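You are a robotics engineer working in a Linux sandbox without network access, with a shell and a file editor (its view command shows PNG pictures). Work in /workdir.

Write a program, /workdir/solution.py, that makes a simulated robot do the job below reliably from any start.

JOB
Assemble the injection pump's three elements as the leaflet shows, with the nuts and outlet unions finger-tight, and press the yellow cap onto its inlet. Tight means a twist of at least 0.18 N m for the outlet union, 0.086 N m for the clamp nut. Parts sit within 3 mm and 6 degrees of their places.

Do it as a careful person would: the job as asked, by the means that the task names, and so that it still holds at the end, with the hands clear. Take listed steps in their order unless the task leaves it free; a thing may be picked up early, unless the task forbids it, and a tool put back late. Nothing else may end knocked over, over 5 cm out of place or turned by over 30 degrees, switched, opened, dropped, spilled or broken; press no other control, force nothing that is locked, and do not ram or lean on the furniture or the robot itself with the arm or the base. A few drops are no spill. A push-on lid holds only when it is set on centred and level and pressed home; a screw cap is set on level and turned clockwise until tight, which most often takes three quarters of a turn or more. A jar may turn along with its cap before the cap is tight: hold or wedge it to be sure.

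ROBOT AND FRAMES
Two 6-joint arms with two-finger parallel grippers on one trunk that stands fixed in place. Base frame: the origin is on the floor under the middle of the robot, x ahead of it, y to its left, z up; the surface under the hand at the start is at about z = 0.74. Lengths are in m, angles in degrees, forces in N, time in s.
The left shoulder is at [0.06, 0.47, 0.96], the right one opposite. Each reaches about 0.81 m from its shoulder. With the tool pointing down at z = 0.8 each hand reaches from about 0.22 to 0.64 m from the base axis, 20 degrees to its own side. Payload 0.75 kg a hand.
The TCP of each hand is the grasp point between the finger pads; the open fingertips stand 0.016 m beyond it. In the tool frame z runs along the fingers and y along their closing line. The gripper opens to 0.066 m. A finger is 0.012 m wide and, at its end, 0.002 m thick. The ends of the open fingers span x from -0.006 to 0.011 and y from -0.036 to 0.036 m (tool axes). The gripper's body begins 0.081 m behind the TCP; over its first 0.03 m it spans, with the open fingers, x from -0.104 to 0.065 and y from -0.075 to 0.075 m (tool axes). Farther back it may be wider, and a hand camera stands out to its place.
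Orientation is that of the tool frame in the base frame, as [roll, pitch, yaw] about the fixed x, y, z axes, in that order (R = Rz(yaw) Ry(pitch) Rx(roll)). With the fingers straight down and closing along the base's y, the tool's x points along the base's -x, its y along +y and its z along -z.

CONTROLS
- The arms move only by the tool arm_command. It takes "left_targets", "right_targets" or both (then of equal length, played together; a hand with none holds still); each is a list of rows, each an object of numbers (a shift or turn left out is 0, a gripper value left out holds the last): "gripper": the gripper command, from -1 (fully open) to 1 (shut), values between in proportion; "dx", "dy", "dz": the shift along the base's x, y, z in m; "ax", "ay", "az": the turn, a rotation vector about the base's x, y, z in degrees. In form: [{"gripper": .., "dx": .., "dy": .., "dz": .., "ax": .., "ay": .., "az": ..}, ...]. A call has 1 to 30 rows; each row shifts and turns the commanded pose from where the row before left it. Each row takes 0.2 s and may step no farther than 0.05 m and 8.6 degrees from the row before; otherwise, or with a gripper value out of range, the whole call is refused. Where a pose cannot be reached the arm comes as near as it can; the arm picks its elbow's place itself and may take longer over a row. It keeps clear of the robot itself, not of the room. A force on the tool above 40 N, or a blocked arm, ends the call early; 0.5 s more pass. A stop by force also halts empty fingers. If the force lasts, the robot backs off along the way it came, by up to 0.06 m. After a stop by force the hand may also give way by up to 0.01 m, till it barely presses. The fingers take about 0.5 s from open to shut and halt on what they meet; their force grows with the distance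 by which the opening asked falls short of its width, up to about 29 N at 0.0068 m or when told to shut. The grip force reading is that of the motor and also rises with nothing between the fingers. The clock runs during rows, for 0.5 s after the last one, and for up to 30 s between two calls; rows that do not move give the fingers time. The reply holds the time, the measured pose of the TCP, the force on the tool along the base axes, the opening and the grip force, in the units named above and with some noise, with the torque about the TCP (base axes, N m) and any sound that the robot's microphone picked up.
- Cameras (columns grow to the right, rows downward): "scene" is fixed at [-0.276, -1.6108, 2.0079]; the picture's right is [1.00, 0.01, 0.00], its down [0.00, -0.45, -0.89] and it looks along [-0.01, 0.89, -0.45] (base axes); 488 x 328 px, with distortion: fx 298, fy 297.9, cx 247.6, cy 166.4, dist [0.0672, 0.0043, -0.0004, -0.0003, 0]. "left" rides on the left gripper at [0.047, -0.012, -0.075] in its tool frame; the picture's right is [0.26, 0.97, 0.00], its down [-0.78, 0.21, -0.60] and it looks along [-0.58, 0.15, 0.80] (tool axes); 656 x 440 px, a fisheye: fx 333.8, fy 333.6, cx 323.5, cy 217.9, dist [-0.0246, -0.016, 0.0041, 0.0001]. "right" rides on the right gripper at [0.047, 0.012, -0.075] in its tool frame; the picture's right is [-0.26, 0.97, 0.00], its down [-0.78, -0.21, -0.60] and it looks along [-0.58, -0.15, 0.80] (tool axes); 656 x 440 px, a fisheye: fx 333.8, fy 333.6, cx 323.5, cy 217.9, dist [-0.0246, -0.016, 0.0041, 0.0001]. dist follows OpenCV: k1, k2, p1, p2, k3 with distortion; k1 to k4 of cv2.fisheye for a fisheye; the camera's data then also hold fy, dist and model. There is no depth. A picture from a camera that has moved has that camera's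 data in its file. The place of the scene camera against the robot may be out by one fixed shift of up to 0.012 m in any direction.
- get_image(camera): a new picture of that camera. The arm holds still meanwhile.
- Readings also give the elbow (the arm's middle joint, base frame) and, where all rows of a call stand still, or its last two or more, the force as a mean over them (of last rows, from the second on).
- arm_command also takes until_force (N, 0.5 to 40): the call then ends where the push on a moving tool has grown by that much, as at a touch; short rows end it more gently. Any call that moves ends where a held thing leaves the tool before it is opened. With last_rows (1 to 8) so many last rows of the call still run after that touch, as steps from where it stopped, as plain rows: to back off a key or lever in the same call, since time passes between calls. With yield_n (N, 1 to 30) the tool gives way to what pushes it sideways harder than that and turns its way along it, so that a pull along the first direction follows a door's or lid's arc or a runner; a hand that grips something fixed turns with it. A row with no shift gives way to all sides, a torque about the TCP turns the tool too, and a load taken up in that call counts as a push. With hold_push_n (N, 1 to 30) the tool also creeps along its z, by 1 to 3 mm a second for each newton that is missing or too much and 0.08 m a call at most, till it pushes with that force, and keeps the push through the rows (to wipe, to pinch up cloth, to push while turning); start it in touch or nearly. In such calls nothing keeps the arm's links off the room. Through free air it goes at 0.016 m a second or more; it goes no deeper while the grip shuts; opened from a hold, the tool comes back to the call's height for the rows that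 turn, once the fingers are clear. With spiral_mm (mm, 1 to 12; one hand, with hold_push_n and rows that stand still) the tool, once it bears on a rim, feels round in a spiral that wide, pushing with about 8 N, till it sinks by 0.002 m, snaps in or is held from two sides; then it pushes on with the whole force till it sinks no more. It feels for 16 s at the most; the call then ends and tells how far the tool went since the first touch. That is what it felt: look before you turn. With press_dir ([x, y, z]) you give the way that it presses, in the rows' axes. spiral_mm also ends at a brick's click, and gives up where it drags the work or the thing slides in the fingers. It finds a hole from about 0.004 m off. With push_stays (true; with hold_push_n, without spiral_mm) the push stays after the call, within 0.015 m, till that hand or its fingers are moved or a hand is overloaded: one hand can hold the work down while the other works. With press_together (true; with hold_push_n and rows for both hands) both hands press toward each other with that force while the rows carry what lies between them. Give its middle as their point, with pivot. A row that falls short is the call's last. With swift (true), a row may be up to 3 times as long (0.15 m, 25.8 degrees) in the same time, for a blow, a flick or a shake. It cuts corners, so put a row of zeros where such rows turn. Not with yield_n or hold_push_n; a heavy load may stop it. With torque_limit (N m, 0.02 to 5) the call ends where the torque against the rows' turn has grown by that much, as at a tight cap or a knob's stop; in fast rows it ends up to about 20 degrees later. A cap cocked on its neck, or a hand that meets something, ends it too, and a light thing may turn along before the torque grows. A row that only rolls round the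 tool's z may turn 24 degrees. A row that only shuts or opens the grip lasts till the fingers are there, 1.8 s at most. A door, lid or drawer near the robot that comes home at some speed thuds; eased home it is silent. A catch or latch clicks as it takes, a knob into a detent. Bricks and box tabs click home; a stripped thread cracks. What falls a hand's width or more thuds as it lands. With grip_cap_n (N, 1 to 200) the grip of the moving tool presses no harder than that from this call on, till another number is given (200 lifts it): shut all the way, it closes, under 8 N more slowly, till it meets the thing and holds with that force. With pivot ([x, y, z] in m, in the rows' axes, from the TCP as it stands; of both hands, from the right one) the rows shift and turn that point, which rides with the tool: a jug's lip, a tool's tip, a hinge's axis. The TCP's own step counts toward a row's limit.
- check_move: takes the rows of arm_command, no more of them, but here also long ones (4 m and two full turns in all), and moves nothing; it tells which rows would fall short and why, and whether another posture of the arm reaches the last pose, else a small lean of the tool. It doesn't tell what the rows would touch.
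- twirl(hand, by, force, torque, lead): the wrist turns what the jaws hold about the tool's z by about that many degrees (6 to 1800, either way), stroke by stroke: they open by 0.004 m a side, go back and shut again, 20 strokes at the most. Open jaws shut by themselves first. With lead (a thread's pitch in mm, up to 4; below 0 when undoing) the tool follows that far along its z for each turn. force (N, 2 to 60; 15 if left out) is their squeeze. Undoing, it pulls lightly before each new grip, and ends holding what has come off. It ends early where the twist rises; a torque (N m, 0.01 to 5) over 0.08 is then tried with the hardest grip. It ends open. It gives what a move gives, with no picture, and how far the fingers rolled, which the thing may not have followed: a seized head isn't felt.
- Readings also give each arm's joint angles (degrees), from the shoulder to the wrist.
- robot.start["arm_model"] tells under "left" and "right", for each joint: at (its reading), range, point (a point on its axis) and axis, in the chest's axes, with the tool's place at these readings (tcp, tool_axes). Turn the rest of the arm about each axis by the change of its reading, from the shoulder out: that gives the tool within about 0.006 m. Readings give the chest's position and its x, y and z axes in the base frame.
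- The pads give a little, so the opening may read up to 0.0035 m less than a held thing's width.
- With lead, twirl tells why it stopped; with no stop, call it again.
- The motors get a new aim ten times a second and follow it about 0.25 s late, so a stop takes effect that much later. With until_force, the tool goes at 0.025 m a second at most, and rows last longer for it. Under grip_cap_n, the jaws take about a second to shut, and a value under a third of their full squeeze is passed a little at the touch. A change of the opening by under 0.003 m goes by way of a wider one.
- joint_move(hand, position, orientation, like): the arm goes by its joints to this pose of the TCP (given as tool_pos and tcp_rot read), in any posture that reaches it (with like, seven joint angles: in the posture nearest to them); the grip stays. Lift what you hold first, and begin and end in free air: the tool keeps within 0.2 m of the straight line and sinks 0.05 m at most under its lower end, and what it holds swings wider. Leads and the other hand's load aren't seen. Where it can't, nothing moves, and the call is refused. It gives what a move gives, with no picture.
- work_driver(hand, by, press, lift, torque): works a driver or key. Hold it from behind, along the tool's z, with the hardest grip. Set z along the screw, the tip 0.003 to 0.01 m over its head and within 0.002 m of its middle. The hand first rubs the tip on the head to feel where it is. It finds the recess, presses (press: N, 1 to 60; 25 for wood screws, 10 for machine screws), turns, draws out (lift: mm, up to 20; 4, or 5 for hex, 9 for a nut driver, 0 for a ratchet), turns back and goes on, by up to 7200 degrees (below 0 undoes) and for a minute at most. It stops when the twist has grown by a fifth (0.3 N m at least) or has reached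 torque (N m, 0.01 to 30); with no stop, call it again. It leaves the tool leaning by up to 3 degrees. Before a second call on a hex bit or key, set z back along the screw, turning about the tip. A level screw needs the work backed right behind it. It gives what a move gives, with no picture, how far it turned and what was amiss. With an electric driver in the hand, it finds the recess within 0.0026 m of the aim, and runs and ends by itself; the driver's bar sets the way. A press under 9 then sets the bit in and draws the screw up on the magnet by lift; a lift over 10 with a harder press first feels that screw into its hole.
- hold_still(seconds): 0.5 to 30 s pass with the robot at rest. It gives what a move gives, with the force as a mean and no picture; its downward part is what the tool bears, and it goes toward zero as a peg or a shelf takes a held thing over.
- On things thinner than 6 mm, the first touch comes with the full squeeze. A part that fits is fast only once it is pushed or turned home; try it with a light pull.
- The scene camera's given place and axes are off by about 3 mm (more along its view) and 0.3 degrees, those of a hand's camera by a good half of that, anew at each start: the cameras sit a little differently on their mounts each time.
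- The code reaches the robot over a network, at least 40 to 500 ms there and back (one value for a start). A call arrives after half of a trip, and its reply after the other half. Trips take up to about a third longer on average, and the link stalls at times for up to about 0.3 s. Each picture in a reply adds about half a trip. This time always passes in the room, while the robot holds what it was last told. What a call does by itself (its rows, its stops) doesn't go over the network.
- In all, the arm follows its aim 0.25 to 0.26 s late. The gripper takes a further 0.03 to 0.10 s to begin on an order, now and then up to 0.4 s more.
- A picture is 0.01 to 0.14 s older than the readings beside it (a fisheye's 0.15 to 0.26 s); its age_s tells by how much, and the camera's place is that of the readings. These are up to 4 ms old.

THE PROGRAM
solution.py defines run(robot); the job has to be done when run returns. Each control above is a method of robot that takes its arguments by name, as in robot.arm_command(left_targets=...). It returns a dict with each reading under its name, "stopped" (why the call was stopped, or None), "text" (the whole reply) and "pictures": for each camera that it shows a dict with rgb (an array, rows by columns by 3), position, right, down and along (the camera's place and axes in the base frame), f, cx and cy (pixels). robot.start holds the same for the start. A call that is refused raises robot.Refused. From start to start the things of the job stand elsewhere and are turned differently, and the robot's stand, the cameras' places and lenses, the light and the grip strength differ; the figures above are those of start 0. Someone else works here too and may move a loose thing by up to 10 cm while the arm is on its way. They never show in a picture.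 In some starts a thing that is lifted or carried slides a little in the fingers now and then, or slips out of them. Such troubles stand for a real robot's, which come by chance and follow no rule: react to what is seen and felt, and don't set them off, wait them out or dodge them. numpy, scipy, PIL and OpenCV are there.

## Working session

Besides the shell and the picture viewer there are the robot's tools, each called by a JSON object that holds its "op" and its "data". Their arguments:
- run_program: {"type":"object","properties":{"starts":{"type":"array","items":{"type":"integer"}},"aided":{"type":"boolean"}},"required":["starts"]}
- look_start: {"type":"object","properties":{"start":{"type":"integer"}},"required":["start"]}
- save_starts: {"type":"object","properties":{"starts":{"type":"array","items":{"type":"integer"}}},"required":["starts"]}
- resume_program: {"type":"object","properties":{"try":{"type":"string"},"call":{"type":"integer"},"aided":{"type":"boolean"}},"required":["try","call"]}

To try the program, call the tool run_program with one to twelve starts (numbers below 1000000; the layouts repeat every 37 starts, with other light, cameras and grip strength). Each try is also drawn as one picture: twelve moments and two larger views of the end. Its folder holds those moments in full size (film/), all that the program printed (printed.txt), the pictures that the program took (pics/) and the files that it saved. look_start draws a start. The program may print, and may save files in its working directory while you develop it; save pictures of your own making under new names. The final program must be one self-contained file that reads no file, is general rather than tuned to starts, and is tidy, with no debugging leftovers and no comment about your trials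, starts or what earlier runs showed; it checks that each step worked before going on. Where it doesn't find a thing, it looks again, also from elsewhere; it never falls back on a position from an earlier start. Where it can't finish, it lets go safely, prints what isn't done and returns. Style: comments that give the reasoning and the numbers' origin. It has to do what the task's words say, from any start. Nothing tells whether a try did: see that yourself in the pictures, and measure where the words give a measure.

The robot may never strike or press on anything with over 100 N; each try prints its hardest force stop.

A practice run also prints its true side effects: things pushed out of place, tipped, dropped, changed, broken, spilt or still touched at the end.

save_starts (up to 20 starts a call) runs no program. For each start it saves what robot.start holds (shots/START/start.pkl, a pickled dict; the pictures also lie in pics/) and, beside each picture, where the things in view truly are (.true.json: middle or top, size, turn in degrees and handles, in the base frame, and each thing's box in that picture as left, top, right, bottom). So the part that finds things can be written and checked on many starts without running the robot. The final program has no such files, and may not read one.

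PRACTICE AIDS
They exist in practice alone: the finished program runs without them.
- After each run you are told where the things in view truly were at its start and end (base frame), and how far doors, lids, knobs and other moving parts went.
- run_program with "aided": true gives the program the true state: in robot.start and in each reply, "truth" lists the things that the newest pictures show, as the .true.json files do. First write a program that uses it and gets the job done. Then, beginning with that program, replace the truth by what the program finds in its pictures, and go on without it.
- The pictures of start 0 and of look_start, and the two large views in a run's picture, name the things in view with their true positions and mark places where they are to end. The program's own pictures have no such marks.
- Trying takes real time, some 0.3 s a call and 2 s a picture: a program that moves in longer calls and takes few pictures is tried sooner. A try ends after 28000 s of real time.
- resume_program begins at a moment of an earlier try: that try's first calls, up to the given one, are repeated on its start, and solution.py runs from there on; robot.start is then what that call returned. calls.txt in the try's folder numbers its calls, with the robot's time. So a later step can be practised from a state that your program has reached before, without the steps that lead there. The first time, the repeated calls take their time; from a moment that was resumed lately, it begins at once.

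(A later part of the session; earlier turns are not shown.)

{"op": "run_program", "data": {"starts": [0,3,8], "aided": true}}

```text
start 0: the program ran to its end; ended at 160 s after 75 calls; force stops 0; side effects: none; picture: runs/010_start0/film.png
truly, at the start (base frame, m): flanged barrel middle [0.65, 0.363, 0.776], turned -90.0 degrees; valve seat middle [0.453, 0.29, 0.751], turned -72.0 degrees; delivery valve middle [0.495, 0.353, 0.759], turned -90.0 degrees; delivery spring middle [0.498, -0.182, 0.755], turned -103.0 degrees; flanged barrel middle [0.65, 0.305, 0.776], turned -90.0 degrees; valve seat middle [0.529, 0.255, 0.751], turned -97.0 degrees; delivery valve middle [0.495, 0.295, 0.759], turned -90.0 degrees; delivery spring middle [0.495, -0.239, 0.755], turned -89.0 degrees; flanged barrel middle [0.65, 0.247, 0.776], turned -90.0 degrees; valve seat middle [0.443, 0.117, 0.751], turned -79.0 degrees; delivery valve middle [0.495, 0.237, 0.759], turned -90.0 degrees; delivery spring middle [0.503, -0.289, 0.755], turned -84.0 degrees; clamp plate middle [0.65, -0.28, 0.759], turned -90.0 degrees; outlet union middle [0.676, -0.125, 0.769], turned -80.0 degrees; outlet union middle [0.575, -0.222, 0.769], turned -90.0 degrees; outlet union middle [0.578, -0.331, 0.769], turned -101.0 degrees
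truly, at the end (base frame, m): flanged barrel middle [0.65, 0.363, 0.776], turned -90.0 degrees; delivery spring middle [0.498, -0.182, 0.755], turned -103.0 degrees; flanged barrel middle [0.65, 0.305, 0.776], turned -90.0 degrees; valve seat middle [0.529, 0.255, 0.751], turned -97.0 degrees; delivery spring middle [0.495, -0.239, 0.755], turned -89.0 degrees; valve seat middle [0.443, 0.117, 0.751], turned -79.0 degrees; delivery valve middle [0.495, 0.237, 0.759], turned -90.0 degrees; delivery spring middle [0.503, -0.289, 0.755], turned -84.0 degrees; clamp plate middle [0.65, -0.28, 0.759], turned -90.0 degrees; outlet union middle [0.676, -0.125, 0.769], turned -80.0 degrees; outlet union middle [0.575, -0.222, 0.769], turned -90.0 degrees; outlet union middle [0.578, -0.331, 0.769], turned -101.0 degrees; clamp nut middle [0.431, -0.354, 0.746], turned -76.0 degrees
[0.57 0.04 0.86] [3.4 0.6 1.5 0.8 0.9 0.7 1.3 1.4 2.  2.7]
[('barrel', [654, 257, 746]), ('barrel', [654, 315, 745]), ('barrel', [653, 373, 746]), ('union', [591, -322, 741]), ('union', [588, -213, 740]), ('union', [688, -115, 741]), ('plate', [663, -270, 757]), ('cap', [571, 467, 741]), ('seat', [450, 126, 741]), ('seat', [457, 298, 741]), ('seat', [533, 264, 741]), ('nut', [559, -276, 740]), ('nut', [445, -347, 741]), ('spring', [508, -231, 746]), ('spring', [516, -281, 746]), ('spring', [510, -173, 747]), ('valve', [499, 304, 746]), ('valve', [500, 246, 746]), ('valve', [499, 362, 746])] 19
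== ck survey call 75 t 160.1
wall 268 (robot 233) calls 75 pics 23

start 3: the program ran to its end; ended at 142 s after 75 calls; force stops 0; side effects: none; picture: runs/010_start3/film.png
truly, at the start (base frame, m): flanged barrel middle [0.65, 0.363, 0.776], turned -90.0 degrees; valve seat middle [0.443, 0.368, 0.751], turned -72.0 degrees; delivery spring middle [0.497, -0.22, 0.755], turned -89.0 degrees; flanged barrel middle [0.65, 0.305, 0.776], turned -90.0 degrees; valve seat middle [0.547, 0.335, 0.751], turned -101.0 degrees; delivery valve middle [0.495, 0.295, 0.759], turned -90.0 degrees; delivery spring middle [0.494, -0.272, 0.755], turned -96.0 degrees; flanged barrel middle [0.65, 0.247, 0.776], turned -90.0 degrees; valve seat middle [0.559, 0.26, 0.751], turned -123.0 degrees; delivery spring middle [0.495, -0.308, 0.755], turned -90.0 degrees; clamp plate middle [0.65, -0.28, 0.759], turned -90.0 degrees; outlet union middle [0.448, -0.084, 0.769], turned -75.0 degrees; outlet union middle [0.561, -0.241, 0.769], turned -113.0 degrees; outlet union middle [0.575, -0.317, 0.769], turned -64.0 degrees; clamp nut middle [0.455, -0.359, 0.746], turned -54.0 degrees; dust cap middle [0.598, 0.463, 0.748], turned -100.0 degrees
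truly, at the end (base frame, m): flanged barrel middle [0.65, 0.363, 0.776], turned -90.0 degrees; delivery spring middle [0.497, -0.22, 0.755], turned -89.0 degrees; flanged barrel middle [0.65, 0.305, 0.776], turned -90.0 degrees; delivery spring middle [0.494, -0.272, 0.755], turned -96.0 degrees; flanged barrel middle [0.65, 0.247, 0.776], turned -90.0 degrees; valve seat middle [0.559, 0.26, 0.751], turned -123.0 degrees; delivery valve middle [0.495, 0.237, 0.759], turned -90.0 degrees; clamp plate middle [0.65, -0.28, 0.759], turned -90.0 degrees; outlet union middle [0.448, -0.084, 0.769], turned -75.0 degrees; outlet union middle [0.561, -0.241, 0.769], turned -113.0 degrees; outlet union middle [0.575, -0.317, 0.769], turned -64.0 degrees; clamp nut middle [0.512, -0.363, 0.746], turned -81.0 degrees; clamp nut middle [0.455, -0.359, 0.746], turned -54.0 degrees
[0.56 0.03 0.86] [4.8 1.1 1.5 1.  1.1 1.1 1.4 0.9 1.8 2.8]
[('barrel', [644, 363, 746]), ('barrel', [644, 247, 745]), ('barrel', [643, 305, 744]), ('union', [556, -242, 740]), ('union', [443, -85, 741]), ('union', [570, -318, 739]), ('plate', [645, -281, 755]), ('cap', [592, 463, 740]), ('seat', [542, 335, 741]), ('seat', [554, 259, 741]), ('seat', [438, 367, 740]), ('nut', [507, -364, 739]), ('nut', [451, -360, 739]), ('spring', [493, -220, 746]), ('spring', [491, -309, 746]), ('spring', [489, -273, 746]), ('valve', [490, 353, 746]), ('valve', [490, 294, 746]), ('valve', [490, 237, 745])] 19
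== ck survey call 75 t 141.5
wall 253 (robot 217) calls 75 pics 23

start 8: the program ran to its end; ended at 140 s after 75 calls; force stops 0; side effects: none; picture: runs/010_start8/film.png
truly, at the start (base frame, m): flanged barrel middle [0.65, 0.363, 0.776], turned -90.0 degrees; valve seat middle [0.455, 0.375, 0.751], turned -54.0 degrees; delivery spring middle [0.487, -0.197, 0.755], turned -85.0 degrees; flanged barrel middle [0.65, 0.305, 0.776], turned -90.0 degrees; valve seat middle [0.44, 0.306, 0.751], turned -63.0 degrees; delivery valve middle [0.495, 0.295, 0.759], turned -90.0 degrees; delivery spring middle [0.5, -0.226, 0.755], turned -82.0 degrees; flanged barrel middle [0.65, 0.247, 0.776], turned -90.0 degrees; valve seat middle [0.451, 0.145, 0.751], turned -90.0 degrees; delivery valve middle [0.495, 0.237, 0.759], turned -90.0 degrees; delivery spring middle [0.503, -0.299, 0.755], turned -88.0 degrees; clamp plate middle [0.65, -0.28, 0.759], turned -90.0 degrees; outlet union middle [0.594, -0.196, 0.769], turned -93.0 degrees; outlet union middle [0.451, -0.139, 0.769], turned -54.0 degrees; outlet union middle [0.584, -0.33, 0.769], turned -115.0 degrees; clamp nut middle [0.433, -0.311, 0.746], turned -111.0 degrees
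truly, at the end (base frame, m): flanged barrel middle [0.65, 0.363, 0.776], turned -90.0 degrees; flanged barrel middle [0.65, 0.305, 0.776], turned -90.0 degrees; delivery spring middle [0.5, -0.226, 0.755], turned -82.0 degrees; flanged barrel middle [0.65, 0.247, 0.776], turned -90.0 degrees; valve seat middle [0.451, 0.145, 0.751], turned -90.0 degrees; delivery valve middle [0.495, 0.237, 0.759], turned -90.0 degrees; clamp plate middle [0.65, -0.28, 0.759], turned -90.0 degrees; outlet union middle [0.594, -0.196, 0.769], turned -93.0 degrees; outlet union middle [0.451, -0.139, 0.769], turned -54.0 degrees; outlet union middle [0.584, -0.33, 0.769], turned -115.0 degrees; clamp nut middle [0.635, -0.429, 0.746], turned -122.0 degrees
[0.56 0.03 0.86] [3.8 1.4 1.4 0.8 1.5 1.7 0.8 0.8 2.2 2. ]
[('barrel', [651, 245, 746]), ('barrel', [651, 362, 746]), ('barrel', [650, 303, 746]), ('union', [593, -198, 743]), ('union', [583, -332, 742]), ('union', [450, -141, 741]), ('plate', [649, -282, 758]), ('cap', [593, 319, 742]), ('seat', [441, 305, 741]), ('seat', [451, 143, 740]), ('seat', [456, 374, 742]), ('nut', [634, -431, 741]), ('nut', [432, -312, 740]), ('spring', [499, -228, 747]), ('spring', [502, -301, 747]), ('spring', [486, -199, 746]), ('valve', [496, 352, 746]), ('valve', [496, 236, 746]), ('valve', [496, 294, 746])] 19
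== ck survey call 75 t 140.3
wall 254 (robot 217) calls 75 pics 23
```

```bash
cd /workdir && ls src dev && wc -l src/*.py && cat solution.py && cat build.py
```

```text
dev:
__pycache__
ba1.py
ba2.py
ba3.py
ba_a.pkl
ba_b.pkl
bot.py
cam.py
dbg.py
dims.py
fing.py
gauge.py
gauge2.py
harness.py
kfit.py
kin.py
kres.py
pba.py
pose0.pkl
pose1.pkl
pumpdim.pkl
sfm.py
sfm0.pkl
sfm1.log
sfm1.pkl
sight.pkl
sv.py
sv0.pkl
sv1.pkl
sv2.pkl
sv3.pkl
sv4.pkl
sv5.pkl
sv6.pkl
sv7.pkl
sv8.pkl
sv9.pkl
t1.py
t10.py
t11.py
t12.py
t13.py
t2.py
t3.py
t4.py
t5.py
t6.py
t7.py
t8.py
t9.py
tap.py
truth0.pkl
view.py
vv.py

src:
10_kin.py
20_shape.py
22_view.py
24_fit.py
26_models.py
30_arm.py
40_calib.py
42_search.py
50_bench.py
  154 src/10_kin.py
  139 src/20_shape.py
   82 src/22_view.py
   81 src/24_fit.py
  112 src/26_models.py
  141 src/30_arm.py
   85 src/40_calib.py
  142 src/42_search.py
  162 src/50_bench.py
 1098 total
import sys; sys.path[:0]=['/workdir','/workdir/dev']
from harness import *
def run(robot):
    R=Tap(robot)
    try:
        B=Bench(R); B.survey()
        print(B.pump[:3,3],np.array([np.linalg.norm(m) for m in B.calibration.misses]).round(1))
        print([(p.kind.name.split()[-1],(p.pose[:3,3]*1000).round().astype(int).tolist()) for p in B.loose],len(B.loose))
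        B.use('left'); B.arms['left'].jaws(FULL_OPENING)
        checkpoint(B,'survey',R)
    finally: R.save()
import glob
open('/workdir/lib.py','w').write(''.join(open(f).read() for f in sorted(glob.glob('/workdir/src/*.py'))))
```

```bash
cd /workdir && cat src/00* src/10_kin.py src/20_shape.py
```

```text
import functools
import itertools

import cv2
import numpy as np
from scipy.spatial.transform import Rotation

MM = 0.001
DEG = np.pi / 180
UP = np.array([0.0, 0.0, 1.0])
HANDS = ('left', 'right')


# ---------------------------------------------------------------- poses and kinematics

def rot_x(a):
    c, s = np.cos(a), np.sin(a)
    return np.array([[1, 0, 0], [0, c, -s], [0, s, c]])


def rot_y(a):
    c, s = np.cos(a), np.sin(a)
    return np.array([[c, 0, s], [0, 1, 0], [-s, 0, c]])


def rot_z(a):
    c, s = np.cos(a), np.sin(a)
    return np.array([[c, -s, 0], [s, c, 0], [0, 0, 1]])


def turn(vector):
    return cv2.Rodrigues(np.array(vector, float))[0]


def turn_of(matrix):
    return Rotation.from_matrix(matrix).as_rotvec()


def pose(place=(0, 0, 0), axes=np.eye(3)):
    out = np.eye(4)
    out[:3, :3], out[:3, 3] = axes, place
    return out


def inverse(p):
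    return pose(-p[:3, :3].T @ p[:3, 3], p[:3, :3].T)


def apply(p, points):
    return np.asarray(points) @ p[:3, :3].T + p[:3, 3]


def nudge(p, twist):
    """The pose shifted by twist[:3] and turned about its own origin by twist[3:] (outer axes)."""
    return pose(p[:3, 3] + twist[:3], turn(twist[3:]) @ p[:3, :3])


def gap(p, ref):
    """The twist that nudges ref into p."""
    return np.r_[p[:3, 3] - ref[:3, 3], turn_of(p[:3, :3] @ ref[:3, :3].T)]


def lifted(p, height):
    return pose(p[:3, 3] + height * UP, p[:3, :3])


def yaw_of(p):
    return np.arctan2(p[1, 0] - p[0, 1], p[0, 0] + p[1, 1])


def wrap(angle, period=2 * np.pi):
    return (angle + period / 2) % period - period / 2


def eased(count):
    """Shares of a way, up to 1, that begin and end slowly."""
    share = np.arange(1, count + 1) / count
    return share ** 2 * (3 - 2 * share)


def leaning(heading, lean):
    """Tool axes that lean from straight down toward a heading, with the camera underneath."""
    return rot_z(heading) @ rot_y(np.pi - lean)


# Link sizes as robot.start["arm_model"] gives them. The arms mirror each other.
MIRROR = {'left': -1.0, 'right': 1.0}
SHOULDER = {'left': np.array([0.06, 0.47, 0.96]), 'right': np.array([0.06, -0.47, 0.96])}
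UPPER_ARM = np.array([0.06, 0.0, 0.3])
FOREARM = 0.3
WRIST_TO_TCP = 0.1997


def chain(hand, q):
    """Tool pose, elbow and wrist centre for six joint angles."""
    m = MIRROR[hand]
    upper = rot_z(m * q[0]) @ rot_y(q[1])
    fore = upper @ rot_y(q[2])
    elbow = SHOULDER[hand] + upper @ UPPER_ARM
    wrist = elbow + FOREARM * fore[:, 2]
    axes = fore @ rot_z(m * q[3]) @ rot_y(q[4]) @ rot_z(m * q[5])
    return pose(wrist + WRIST_TO_TCP * axes[:, 2], axes), elbow, wrist


def forward(hand, q):
    return chain(hand, q)[0]


def jacobian(hand, q):
    here = forward(hand, q)
    return np.array([gap(forward(hand, q + d), here) for d in np.eye(6) * 1e-5]).T / 1e-5


def backward(hand, tool):
    """Joint angles for a tool pose (elbow up, wrist bent down), or None beyond reach."""
    m = MIRROR[hand]
    w = tool[:3, 3] - WRIST_TO_TCP * tool[:3, 2] - SHOULDER[hand]
    upper, crank = np.linalg.norm(UPPER_ARM), np.arctan2(UPPER_ARM[0], UPPER_ARM[2])
    cosine = (w @ w - upper ** 2 - FOREARM ** 2) / (2 * upper * FOREARM)
    if abs(cosine) > 1:
        return None
    bend, waist = np.arccos(cosine), np.arctan2(w[1], w[0])
    shoulder = (np.arctan2(np.hypot(w[0], w[1]), w[2]) - crank
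                - np.arctan2(FOREARM * np.sin(bend), upper + FOREARM * np.cos(bend)))
    r = (rot_z(waist) @ rot_y(shoulder + bend + crank)).T @ tool[:3, :3]
    return np.array([m * waist, shoulder, bend + crank, m * np.arctan2(r[1, 2], r[0, 2]),
                     np.arccos(np.clip(r[2, 2], -1, 1)), m * np.arctan2(r[2, 1], -r[2, 0])])


def bearing(hand, point):
    """Heading from a shoulder to a point."""
    d = np.asarray(point) - SHOULDER[hand]
    return np.arctan2(d[1], d[0])


def refine_joints(hand, coarse, tool):
    """Joint angles that explain a tool pose read to 0.1 mm, from angles read to 0.1 degree."""
    weight = np.repeat([1 / (0.1 * MM), 1 / (0.06 * DEG)], 3)
    system = np.vstack([jacobian(hand, coarse) * weight[:, None], np.eye(6) / (0.06 * DEG)])
    miss = gap(tool, forward(hand, coarse))
    return coarse + np.linalg.lstsq(system, np.r_[miss * weight, np.zeros(6)], rcond=None)[0]


def read_joints(reply, hand):
    axes = Rotation.from_euler('xyz', reply[hand + '_tcp_rot'], degrees=True).as_matrix()
    coarse = np.radians(np.delete(reply[hand + '_joint angles'], 2))    # the third entry is a dummy
    return refine_joints(hand, coarse, pose(reply[hand + '_tool_pos'], axes))


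def read_camera(picture):
    axes = np.array([picture['right'], picture['down'], picture['along']]).T
    return pose(picture['position'], Rotation.from_matrix(axes).as_matrix())



# ---------------------------------------------------------------- shapes and their visible edges

def along_line(a, b, spacing):
    count = int(np.linalg.norm(b - a) / spacing + 0.7)
    return (a + np.outer(np.arange(count) + 0.5, b - a) / max(count, 1),
            np.tile((b - a) / np.linalg.norm(b - a), (count, 1)))


def along_ring(centre, radius, z, spacing):
    a = np.linspace(0, 2 * np.pi, max(8, int(2 * np.pi * radius / spacing)), endpoint=False)
    c, s = np.cos(a), np.sin(a)
    return np.c_[centre[0] + radius * c, centre[1] + radius * s, z + 0 * a], np.c_[-s, c, 0 * a]


class Prism:
    """An upright round or convex prism, perhaps with round holes. Built in mm, kept in m."""

    def __init__(self, low, high, diameter=None, corners=None, at=(0, 0), holes=(), rims=(True, True), sides=True):
        self.low, self.high, self.at = low * MM, high * MM, np.array(at, float) * MM
        self.radius = None if diameter is None else diameter * MM / 2
        self.corners = None if corners is None else np.array(corners, float) * MM + self.at
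        self.holes = [(np.array([x, y]) * MM + self.at, d * MM / 2) for x, y, d in holes]
        self.rims, self.sides = rims, sides     # which of its edges show clearly in pictures
        self.extent = self.radius or np.linalg.norm(self.corners - self.at, axis=1).max()
        if corners is not None:
            self.runs = np.roll(self.corners, -1, 0) - self.corners
            self.normals = self.runs[:, ::-1] * [1, -1] / np.linalg.norm(self.runs, axis=1)[:, None]
            self.levels = (self.normals * self.corners).sum(1)

    def edges(self, eye, spacing):
        """Points and tangents along its rims, creases and outline as seen from eye."""
        out = []
        for z in itertools.compress((self.low, self.high), self.rims):
            if self.radius:
                out.append(along_ring(self.at, self.radius, z, spacing))
            else:
                out += [along_line(np.r_[c, z], np.r_[c + run, z], spacing) for c, run in zip(self.corners, self.runs)]
            out += [along_ring(centre, radius, z, spacing) for centre, radius in self.holes]
        uprights = []
        if self.sides and self.radius:
            d = eye[:2] - self.at
            if np.linalg.norm(d) > self.radius:
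                swing = np.arccos(self.radius / np.linalg.norm(d))
                uprights = [self.at + self.radius * np.array([np.cos(a), np.sin(a)])
                            for a in np.arctan2(d[1], d[0]) + np.array([swing, -swing])]
        elif self.sides:
            facing = self.normals @ eye[:2] > self.levels
            sharp = (self.normals * np.roll(self.normals, 1, 0)).sum(1) < np.cos(40 * DEG)
            uprights = self.corners[(facing != np.roll(facing, 1)) | (facing & sharp)]
        return out + [along_line(np.r_[foot, self.low], np.r_[foot, self.high], spacing) for foot in uprights]

    def hides(self, points, eye, skin=0.15 * MM):
        """Whether it lies between each point and the eye; the skin keeps its own edges in sight."""
        ray = eye - points + 1e-12

        def within(centre, radius):
            d = points[:, :2] - centre
            a, b = (ray[:, :2] ** 2).sum(1), (d * ray[:, :2]).sum(1)
            root = np.sqrt(np.maximum(b * b - a * ((d * d).sum(1) - radius ** 2), 0))
            return (-b - root) / a, (-b + root) / a

        ends = (np.array([[self.low + skin], [self.high - skin]]) - points[:, 2]) / ray[:, 2]
        enter, leave = np.maximum(ends.min(0), 0), np.minimum(ends.max(0), 1)
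        if self.radius:
            first, last = within(self.at, self.radius - skin)
        else:
            rate = ray[:, :2] @ self.normals.T + 1e-15
            cross = (self.levels - skin - points[:, :2] @ self.normals.T) / rate
            first, last = np.where(rate < 0, cross, -9).max(1), np.where(rate > 0, cross, 9).min(1)
        enter, leave = np.maximum(enter, first), np.minimum(leave, last)
        hidden = enter < leave
        for centre, radius in self.holes:
            first, last = within(centre, radius + skin)
            hidden &= (enter < first) | (leave > last)
        return hidden

    def distance(self, points):
        """About how far each point lies outside it (holes left aside)."""
        if self.radius:
            aside = np.linalg.norm(points[..., :2] - self.at, axis=-1) - self.radius
        else:
            aside = (points[..., :2] @ self.normals.T - self.levels).max(-1)
        beyond = np.maximum(self.low - points[..., 2], points[..., 2] - self.high)
        return np.hypot(np.maximum(aside, 0), np.maximum(beyond, 0)) + np.minimum(np.maximum(aside, beyond), 0)


class Mark:
    """A line drawn on a shape, through corners given in mm. It hides nothing."""

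    def __init__(self, corners):
        self.corners = np.array(corners, float) * MM

    def edges(self, eye, spacing):
        return [along_line(a, b, spacing) for a, b in zip(self.corners, self.corners[1:])]

    def hides(self, points, eye):
        return np.zeros(len(points), bool)

    def distance(self, points):
        return np.full(points.shape[:-1], np.inf)


def oblong(length, width, radius=0):
    """Corners, anticlockwise, of a rectangle with rounded corners."""
    steps = np.linspace(0, np.pi / 2, 5 if radius else 1)
    return [(sx * (length / 2 - radius) + radius * np.cos(a + k * np.pi / 2),
             sy * (width / 2 - radius) + radius * np.sin(a + k * np.pi / 2))
            for k, (sx, sy) in enumerate([(1, 1), (-1, 1), (-1, -1), (1, -1)]) for a in steps]


def hexagon(across_flats):
    return [across_flats / np.sqrt(3) * np.array([np.cos(a), np.sin(a)]) for a in np.arange(6) * np.pi / 3]


def hidden_by(prisms, placed, points, eye):
    back = inverse(placed)
    points, eye = apply(back, points), apply(back, eye)
    hidden = np.zeros(len(points), bool)
    for prism in prisms:
        hidden |= prism.hides(points, eye)
    return hidden


def visible_edges(prisms, eye, spacing):
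    """Edge points and tangents, in the shape's own frame, that the shape itself leaves in sight."""
    pieces = [piece for prism in prisms for piece in prism.edges(eye, spacing)]
    points, tangents = (np.vstack(column) for column in zip(*pieces))
    seen = ~hidden_by(prisms, np.eye(4), points, eye)
    return points[seen], tangents[seen]


def lozenge(middle, end, reach):
    """Outline round a middle circle and two smaller ones at x = +-reach (diameters)."""
    flank = np.arccos((middle - end) / 2 / reach)
    half = [(reach + end / 2 * np.cos(a), end / 2 * np.sin(a)) for a in np.linspace(-flank, flank, 9)]
    half += [(middle / 2 * np.cos(a), middle / 2 * np.sin(a)) for a in np.linspace(flank, np.pi - flank, 5)]
    return np.vstack([half, -np.array(half)])
cat: 'src/00*': No such file or directory
```

```bash
cd /workdir && cat src/22_view.py src/24_fit.py src/26_models.py
```

```text
# ---------------------------------------------------------------- pictures

class View:
    """A fisheye picture with the camera's pose and the pixels that show the scene."""

    def __init__(self, picture, camera):
        self.picture, self.camera = picture, camera
        self.rgb = picture['rgb'].astype(np.float32)
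        self.focal = np.array([picture['f'], picture['fy']])
        self.centre = np.array([picture['cx'], picture['cy']])
        self.bend = np.r_[picture['dist'][::-1], 1.0]
        self.smooth = cv2.GaussianBlur(self.rgb, (0, 0), 0.6)
        self.uncover()

    def uncover(self):
        rows, columns = np.indices(self.rgb.shape[:2])
        # The lens circle darkens the corners from about 335 px off the middle.
        self.clear = (np.hypot(columns - self.centre[0], rows - self.centre[1]) < 335).astype(np.uint8)
        self.clear[:3] = self.clear[-3:] = self.clear[:, :3] = self.clear[:, -3:] = 0

    def pixels(self, local):
        """Pixels of points given in the camera's frame."""
        off = np.hypot(local[..., 0], local[..., 1]) + 1e-12
        angle = np.minimum(np.arctan2(off, local[..., 2]), 1.6)
        return local[..., :2] * (angle * np.polyval(self.bend, angle ** 2) / off)[..., None] * self.focal + self.centre

    def project(self, points):
        return self.pixels(apply(inverse(self.camera), points))

    def rays(self, pixels):
        flat = (np.asarray(pixels) - self.centre) / self.focal
        off = np.linalg.norm(flat, axis=-1) + 1e-12
        angle = off
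        for _ in range(6):
            angle = off / np.polyval(self.bend, angle ** 2)
        local = np.concatenate([flat * (np.sin(angle) / off)[..., None], np.cos(angle)[..., None]], -1)
        return local @ self.camera[:3, :3].T

    def on_level(self, pixels, height):
        rays, eye = self.rays(pixels), self.camera[:3, 3]
        return eye + rays * ((height - eye[2]) / np.minimum(rays[..., 2], -1e-3))[..., None]

    @staticmethod
    def sample(image, pixels, how=cv2.INTER_LINEAR):
        flat = np.asarray(pixels, np.float32).reshape(-1, 2)
        padded = np.zeros((-(-max(len(flat), 1) // 512) * 512, 2), np.float32)
        padded[:len(flat)] = flat
        values = cv2.remap(image, padded.reshape(-1, 512, 2), None, how)
        return values.reshape(len(padded), -1)[:len(flat)].reshape(np.shape(pixels)[:-1] + image.shape[2:])

    def shows(self, pixels):
        return self.sample(self.clear, pixels, cv2.INTER_NEAREST) > 0

    def table_colour(self):
        """The commonest colour where the picture looks down on the table's level."""
        pixels = np.mgrid[0:self.rgb.shape[1]:12, 0:self.rgb.shape[0]:12].reshape(2, -1).T
        pixels = pixels[self.shows(pixels) & (self.rays(pixels)[:, 2] < -0.45)]
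        colours = self.sample(self.smooth, pixels)
        coolness = np.log((colours[:, 2] + 8) / (colours[:, 0] + 8))
        return np.median(colours[coolness >= np.median(coolness)], 0)

    def normals(self, points, tangents):
        pixels = self.project(points)
        along = self.project(points + 0.1 * MM * tangents) - pixels
        along /= np.linalg.norm(along, axis=-1, keepdims=True) + 1e-12
        return pixels, along[..., ::-1] * [1, -1]

    def steps(self, pixels, normals, reach, keep=3):
        """The strongest colour steps across each edge point: offset (px), contrast and brighter side."""
        across = np.arange(-reach - 1.5, reach + 1.6, 0.5)
        spots = (pixels[:, None, None] + across[:, None, None] * normals[:, None, None]
                 + np.array([-1.0, 0.0, 1.0])[:, None] * (normals[:, ::-1] * [1, -1])[:, None, None])
        profile = self.sample(self.smooth, spots, cv2.INTER_CUBIC).mean(2)
        change = profile[:, 2:] - profile[:, :-2]
        size = np.linalg.norm(change, axis=-1) / np.sqrt(3)
        left, middle, right = size[:, :-2], size[:, 1:-1], size[:, 2:]
        peak = np.where((middle >= left) & (middle > right) & self.shows(spots[:, 2:-2, 1]), middle, 0)
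        fine = across[2:-2] + 0.25 * (left - right) / np.minimum(left - 2 * middle + right, -1e-6)
        best = np.argsort(-peak, axis=1)[:, :keep]
        return [np.take_along_axis(a, best, 1) for a in (fine, peak, np.sign(change.sum(-1))[:, 1:-1])]

    def cover(self, points, margin):
        """Blank out the convex body spanned by these points (camera frame), and margin px round it."""
        mix = np.linspace(0, 1, 9)[:, None, None, None]
        chords = (mix * points[:, None] + (1 - mix) * points[None]).reshape(9, -1, 3)
        chords[..., 2] = np.maximum(chords[..., 2], 1 * MM)
        hull = cv2.convexHull(np.round(self.pixels(chords.reshape(-1, 3))).astype(np.int32))
        cv2.fillConvexPoly(self.clear, hull, 0)
        cv2.polylines(self.clear, [hull], True, 0, 2 * margin + 1)


def edge_rows(view, prisms, placed, others=()):
    """Edge points that the view should show: world points, pixels and picture normals."""
    eye = view.camera[:3, 3]
    spacing = 3.0 * np.linalg.norm(eye - placed[:3, 3]) / view.focal[0]
    points, tangents = visible_edges(prisms, apply(inverse(placed), eye), spacing)
    points, tangents = apply(placed, points), tangents @ placed[:3, :3].T
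    pixels, normals = view.normals(points, tangents)
    seen = view.shows(pixels)
    for their_prisms, their_pose in others:
        seen[seen] = ~hidden_by(their_prisms, their_pose, points[seen], eye)
    return points[seen], pixels[seen], normals[seen]


def pixel_rates(view, points, normals, origin):
    """How far each edge point moves across its edge (px) per twist of the body about origin."""
    pixels = view.project(points)
    slope = np.stack([((view.project(points + d) - pixels) * normals).sum(1) for d in np.eye(3) * 1e-5], 1) / 1e-5
    return np.hstack([slope, np.cross(points - origin, slope)])


def firmness(contrast):
    """Trust in a colour step, 0 to 1: grain makes steps of up to about 3 grey levels per pixel."""
    return contrast ** 2 / (contrast ** 2 + 6.0 ** 2)


class Fit:
    """A body's pose refined until its edges lie on colour steps in one or more views."""

    def __init__(self, views, prisms, start, prior, others=(), reaches=(5, 3, 2, 2), centre=None):
        """prior is the information (inverse covariance) of the twist away from centre (or start)."""
        self.pose, self.match, self.count, self.information = start, 0.0, 0, np.zeros((6, 6))
        centre = start if centre is None else centre
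        bleed = 0.0     # bright sides bleed over dark ones by a part of a pixel
        for reach in reaches:
            found = []
            for view in views:
                points, pixels, normals = edge_rows(view, prisms, self.pose, others)
                if len(points):
                    found.append([pixel_rates(view, points, normals, self.pose[:3, 3]),
                                  *view.steps(pixels, normals, reach)])
            if not found:
                return
            rates, offsets, contrast, side = (np.vstack(column) for column in zip(*found))
            trust, away, step = firmness(contrast), gap(self.pose, centre), np.zeros(6)
            for spread in np.geomspace(0.6 * reach, max(0.55, 0.2 * reach), 6):
                misses = offsets + bleed * side - (rates @ step)[:, None]
                weights = trust / (1 + (misses / spread) ** 2) ** 2
                best = np.arange(len(rates)), weights.argmax(1)
                rows = np.c_[rates, -side[best]]
                # Errors along one edge go together, so a point counts for less than its own scatter.
                normal = rows.T @ (rows * weights[best][:, None]) / 1.0 ** 2
                pull = rows.T @ (weights[best] * offsets[best]) / 1.0 ** 2
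                normal[6, 6] += 1 / 0.3 ** 2
                whole = normal.copy()
                whole[:6, :6] += prior
                pull[:6] -= prior @ away
                *step, bleed = np.linalg.solve(whole, pull)
                step = np.array(step)
            self.pose = nudge(self.pose, step)
        self.information = normal[:6, :6] - np.outer(normal[:6, 6], normal[6, :6]) / normal[6, 6]
        self.count = len(rates)
        self.match = float((trust * np.exp(-0.5 * (misses / 0.8) ** 2)).max(1).mean())

    def sure(self, match, count):
        return self.match >= match and self.count >= count


def firm(shift, tilt, spin=None):
    """Information of a pose known to these standard errors; shift may be one per axis."""
    return np.diag(1 / np.r_[np.ones(3) * shift, tilt, tilt, tilt if spin is None else spin] ** 2)


# ---------------------------------------------------------------- the gripper, the pump and its parts

FULL_OPENING = 66 * MM
PAD = np.array([3.5, 0, 13]) * MM       # the middle of the fingertips, where they pinch
TABLE = 0.74


def finger_edges(width):
    """The two long edges and the end of each finger's inner face, in the tool frame."""
    edges = [[(9.2, 3.8, 12.3), (13.9, 13.8, -10.9)], [(-3.4, 0.4, 11.4), (-20.5, 5.1, -36.3)],
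             [(1.4, -0.1, 16.4), (6.1, 0, 16.7)]]
    return [Mark((np.array(edge) + [0, width / MM / 2, 0]) * [1, side, 1]) for edge in edges for side in (-1, 1)]


def finger_hulls(width):
    """Convex pieces of both fingers in the tool frame, as the hand cameras show them."""
    blade = [(x, y, 14.7) for x in (-1.2, 8.7) for y in (0.3, 1.6)]
    blade += [(18.5, 5.5, -33), (18.5, 24.5, -33), (-22, 6.5, -42), (-22, 27, -42)]
    blade += [(x, y, -58) for x in (-27, 18) for y in (8.2, 27)]
    knuckle = [(16.5 + 10 * np.cos(a), y, -48 + 10 * np.sin(a)) for a in np.arange(12) * np.pi / 6 for y in (7, 28)]
    root = list(itertools.product((-22, 20), (8.5, 29), (-56, -82)))
    return [(np.array(piece) * MM + [0, width / 2, 0]) * [1, side, 1]
            for piece in (blade, knuckle, root) for side in (-1, 1)]


@functools.lru_cache
def gripper_points(opening):
    """Points all over the gripper's edges in the tool frame, to test for room."""
    boxes = [((-22, 22), (-75, 75), (-103, -78)),       # rail
             ((35, 66), (-28, 28), (-105, -72)),        # hand camera, on either hand
             ((-125, -40), (-25, 25), (-145, -92)),     # housing on the other side
             ((-42, 25), (-30, 30), (-200, -103))]      # wrist
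    hulls = finger_hulls(opening) + [np.array(list(itertools.product(*box))) * MM for box in boxes]
    points = np.vstack([np.linspace(a, b, int(np.linalg.norm(b - a) / (7 * MM)) + 2)
                        for hull in hulls for a, b in itertools.combinations(hull, 2)])
    cells = points / np.where(points[:, 2:] > -25 * MM, 3 * MM, 12 * MM)
    return points[np.unique(np.round(cells), axis=0, return_index=True)[1]]


# The pump's frame lies in the middle of its top face, with y along the row of elements.
ELEMENTS = (-50, 0, 50)
STUDS = (-90, 90)
PUMP_HEIGHT = 124 * MM
PLAIN = dict(rims=(False, False), sides=False)     # in the way, but with no sharp edges to go by
INLET = (-58, 72)
PUMP_BODY = [Prism(-124, -118, corners=oblong(156, 306), at=(0, -17.5), **PLAIN),
             Prism(-116, -8, corners=oblong(70, 208), **PLAIN),
             Prism(-116, -42, corners=oblong(86, 208), **PLAIN),
             Prism(-116, -4, corners=oblong(90, 58), at=(0, -133), **PLAIN),
             Prism(-95, -55, corners=oblong(50, 40), at=(-60, -22), **PLAIN),
             Prism(-95, -50, corners=oblong(40, 40), at=(0, 124), **PLAIN)]
PUMP = [Prism(-20, 0, corners=oblong(63.1, 204.3, 5.3), holes=[(0, y, 25) for y in ELEMENTS],
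              rims=(False, True), sides=False),
        *[Prism(0, 7.7, 17.7, at=(0, y)) for y in STUDS],
        *[Prism(7.7, 27.2, 7.6, at=(0, y)) for y in STUDS],
        *[Prism(0, 6, 5.8, at=(x, y), rims=(False, False)) for x in (-21, 21) for y in ELEMENTS],
        Mark([(-35.4, y, z) for y, z in ((47.5, -8.4), (-91.2, -8.4), (-91.2, -36.9), (47.5, -36.9), (47.5, -8.4))]),
        Mark([(-35.4, y, z) for y, z in ((13.1, -13.3), (-57.1, -13.3), (-57.1, -33.3), (13.1, -33.3), (13.1, -13.3))]),
        Prism(-3, -2, 11.5, at=INLET, holes=[(0, 0, 5.5)], rims=(False, True), sides=False),
        Prism(-16.4, -3, 13.8, at=INLET, rims=(False, False)),
        Prism(-22, -16.4, corners=np.fliplr(hexagon(18.8))[::-1], at=INLET),
        Prism(-50, -22, 26, at=INLET, **PLAIN),
        *PUMP_BODY]

class Kind:
    """A kind of part: its shape, how it stands and how it is gripped. Given in mm, kept in m."""

    def __init__(self, name, count, shape, rest, grip, width, look, period=0, holder=(), sign=None):
        self.name, self.count, self.shape, self.holder = name, count, shape, list(holder)
        self.sign = sign or shape + self.holder     # what to look for while its turn is unknown
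        self.rest = rest * MM           # height of its foot above the table
        self.grip = grip * MM           # height above its foot at which the pads hold it
        self.width = width * MM         # and its width there
        self.look = np.array(look)      # ranges of its warmth and brightness, see Scan.tint
        self.period = period * DEG      # the turn after which it looks the same; 0 if round
        self.height = max(prism.high for prism in shape)
        self.radius = max(prism.extent for prism in shape)
        self.points = np.vstack([points for prism in shape for points, _ in prism.edges(UP + [1, 0, 0], 6 * MM)]
                                + [along_ring((0, 0), shape[0].radius or MM, 0, 6 * MM)[0]])


TOP, LOW, BARE = dict(rims=(False, True)), dict(rims=(True, False)), dict(rims=(False, False))
BARREL = Kind('barrel', 3, [Prism(0, 30, 22, **BARE),
                            Prism(30, 38, corners=lozenge(32, 15, 21), holes=[(x, 0, 7.2) for x in (-21, 21)]),
                            Prism(38, 60, 29.5, holes=[(0, 0, 24)], **TOP)],
              rest=6, grip=49, width=30, look=((-1, 1), (-3, -0.7)), period=180,
              holder=[Prism(-6, 24, corners=oblong(45, 58), **PLAIN)],
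              sign=[Prism(38, 60, 29.5, holes=[(0, 0, 24)], **TOP)])
PLATE = Kind('clamp plate', 1, [Prism(0, 6, corners=oblong(43.5, 203.5, 7.4),
                                      holes=[(0, y, 33.6) for y in ELEMENTS] + [(0, y, 11) for y in STUDS])],
             rest=16, grip=4, width=44, look=((-1, 2), (-1, 1)), period=180,
             holder=[Prism(-16, -1, corners=oblong(36, 160), **PLAIN)],
             sign=[Prism(0, 6, 60, holes=[(0, 0, 33.6)], **TOP)])
NUT = Kind('clamp nut', 2, [Prism(0, 1.5, 18.8), Prism(1.5, 10.8, corners=hexagon(13.7), holes=[(0, 0, 8.75)])],
           rest=0, grip=9, width=14, look=((-0.2, 0.35), (-0.4, 0.5)), period=60)
SEAT = Kind('valve seat', 3, [Prism(0, 5.4, 21.75), Prism(5.4, 21.6, 14.7, holes=[(0, 0, 9.7)])],
            rest=0, grip=19, width=15, look=((-0.2, 0.35), (-0.4, 0.5)))
VALVE = Kind('delivery valve', 3, [Prism(0, 15, 7.1, **BARE), Prism(15, 21.1, 11.6), Prism(21.1, 26.8, 6, **TOP)],
             rest=6, grip=19.5, width=12, look=((-0.2, 0.55), (-0.1, 1)),
             holder=[Prism(-6, 10, corners=oblong(28, 36), **PLAIN)])
SPRING = Kind('delivery spring', 3, [Prism(0, 17, 11.3, holes=[(0, 0, 9.3)])], rest=6, grip=13, width=12,
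              look=((-0.2, 0.9), (-2, -0.35)))
UNION = Kind('outlet union', 3, [Prism(0, 7.7, 21.5, **LOW), Prism(7.7, 29.7, corners=hexagon(25.9)),
                                 Prism(29.7, 42.3, 21.8), Prism(42.3, 57, 13.7, **BARE),
                                 Prism(57, 58, 11.6, holes=[(0, 0, 2.5)], sides=False, **TOP)],
             rest=0, grip=22, width=26, look=((0.45, 3), (-0.5, 1)), period=60)
CAP = Kind('dust cap', 1, [Prism(0, 15.3, 19.9)], rest=0, grip=10, width=20, look=((0.45, 3), (0.05, 1)))
# In the order of search: what is found easily is kept out of the search for the rest.
KINDS = (BARREL, UNION, PLATE, CAP, SEAT, NUT, SPRING, VALVE)
```

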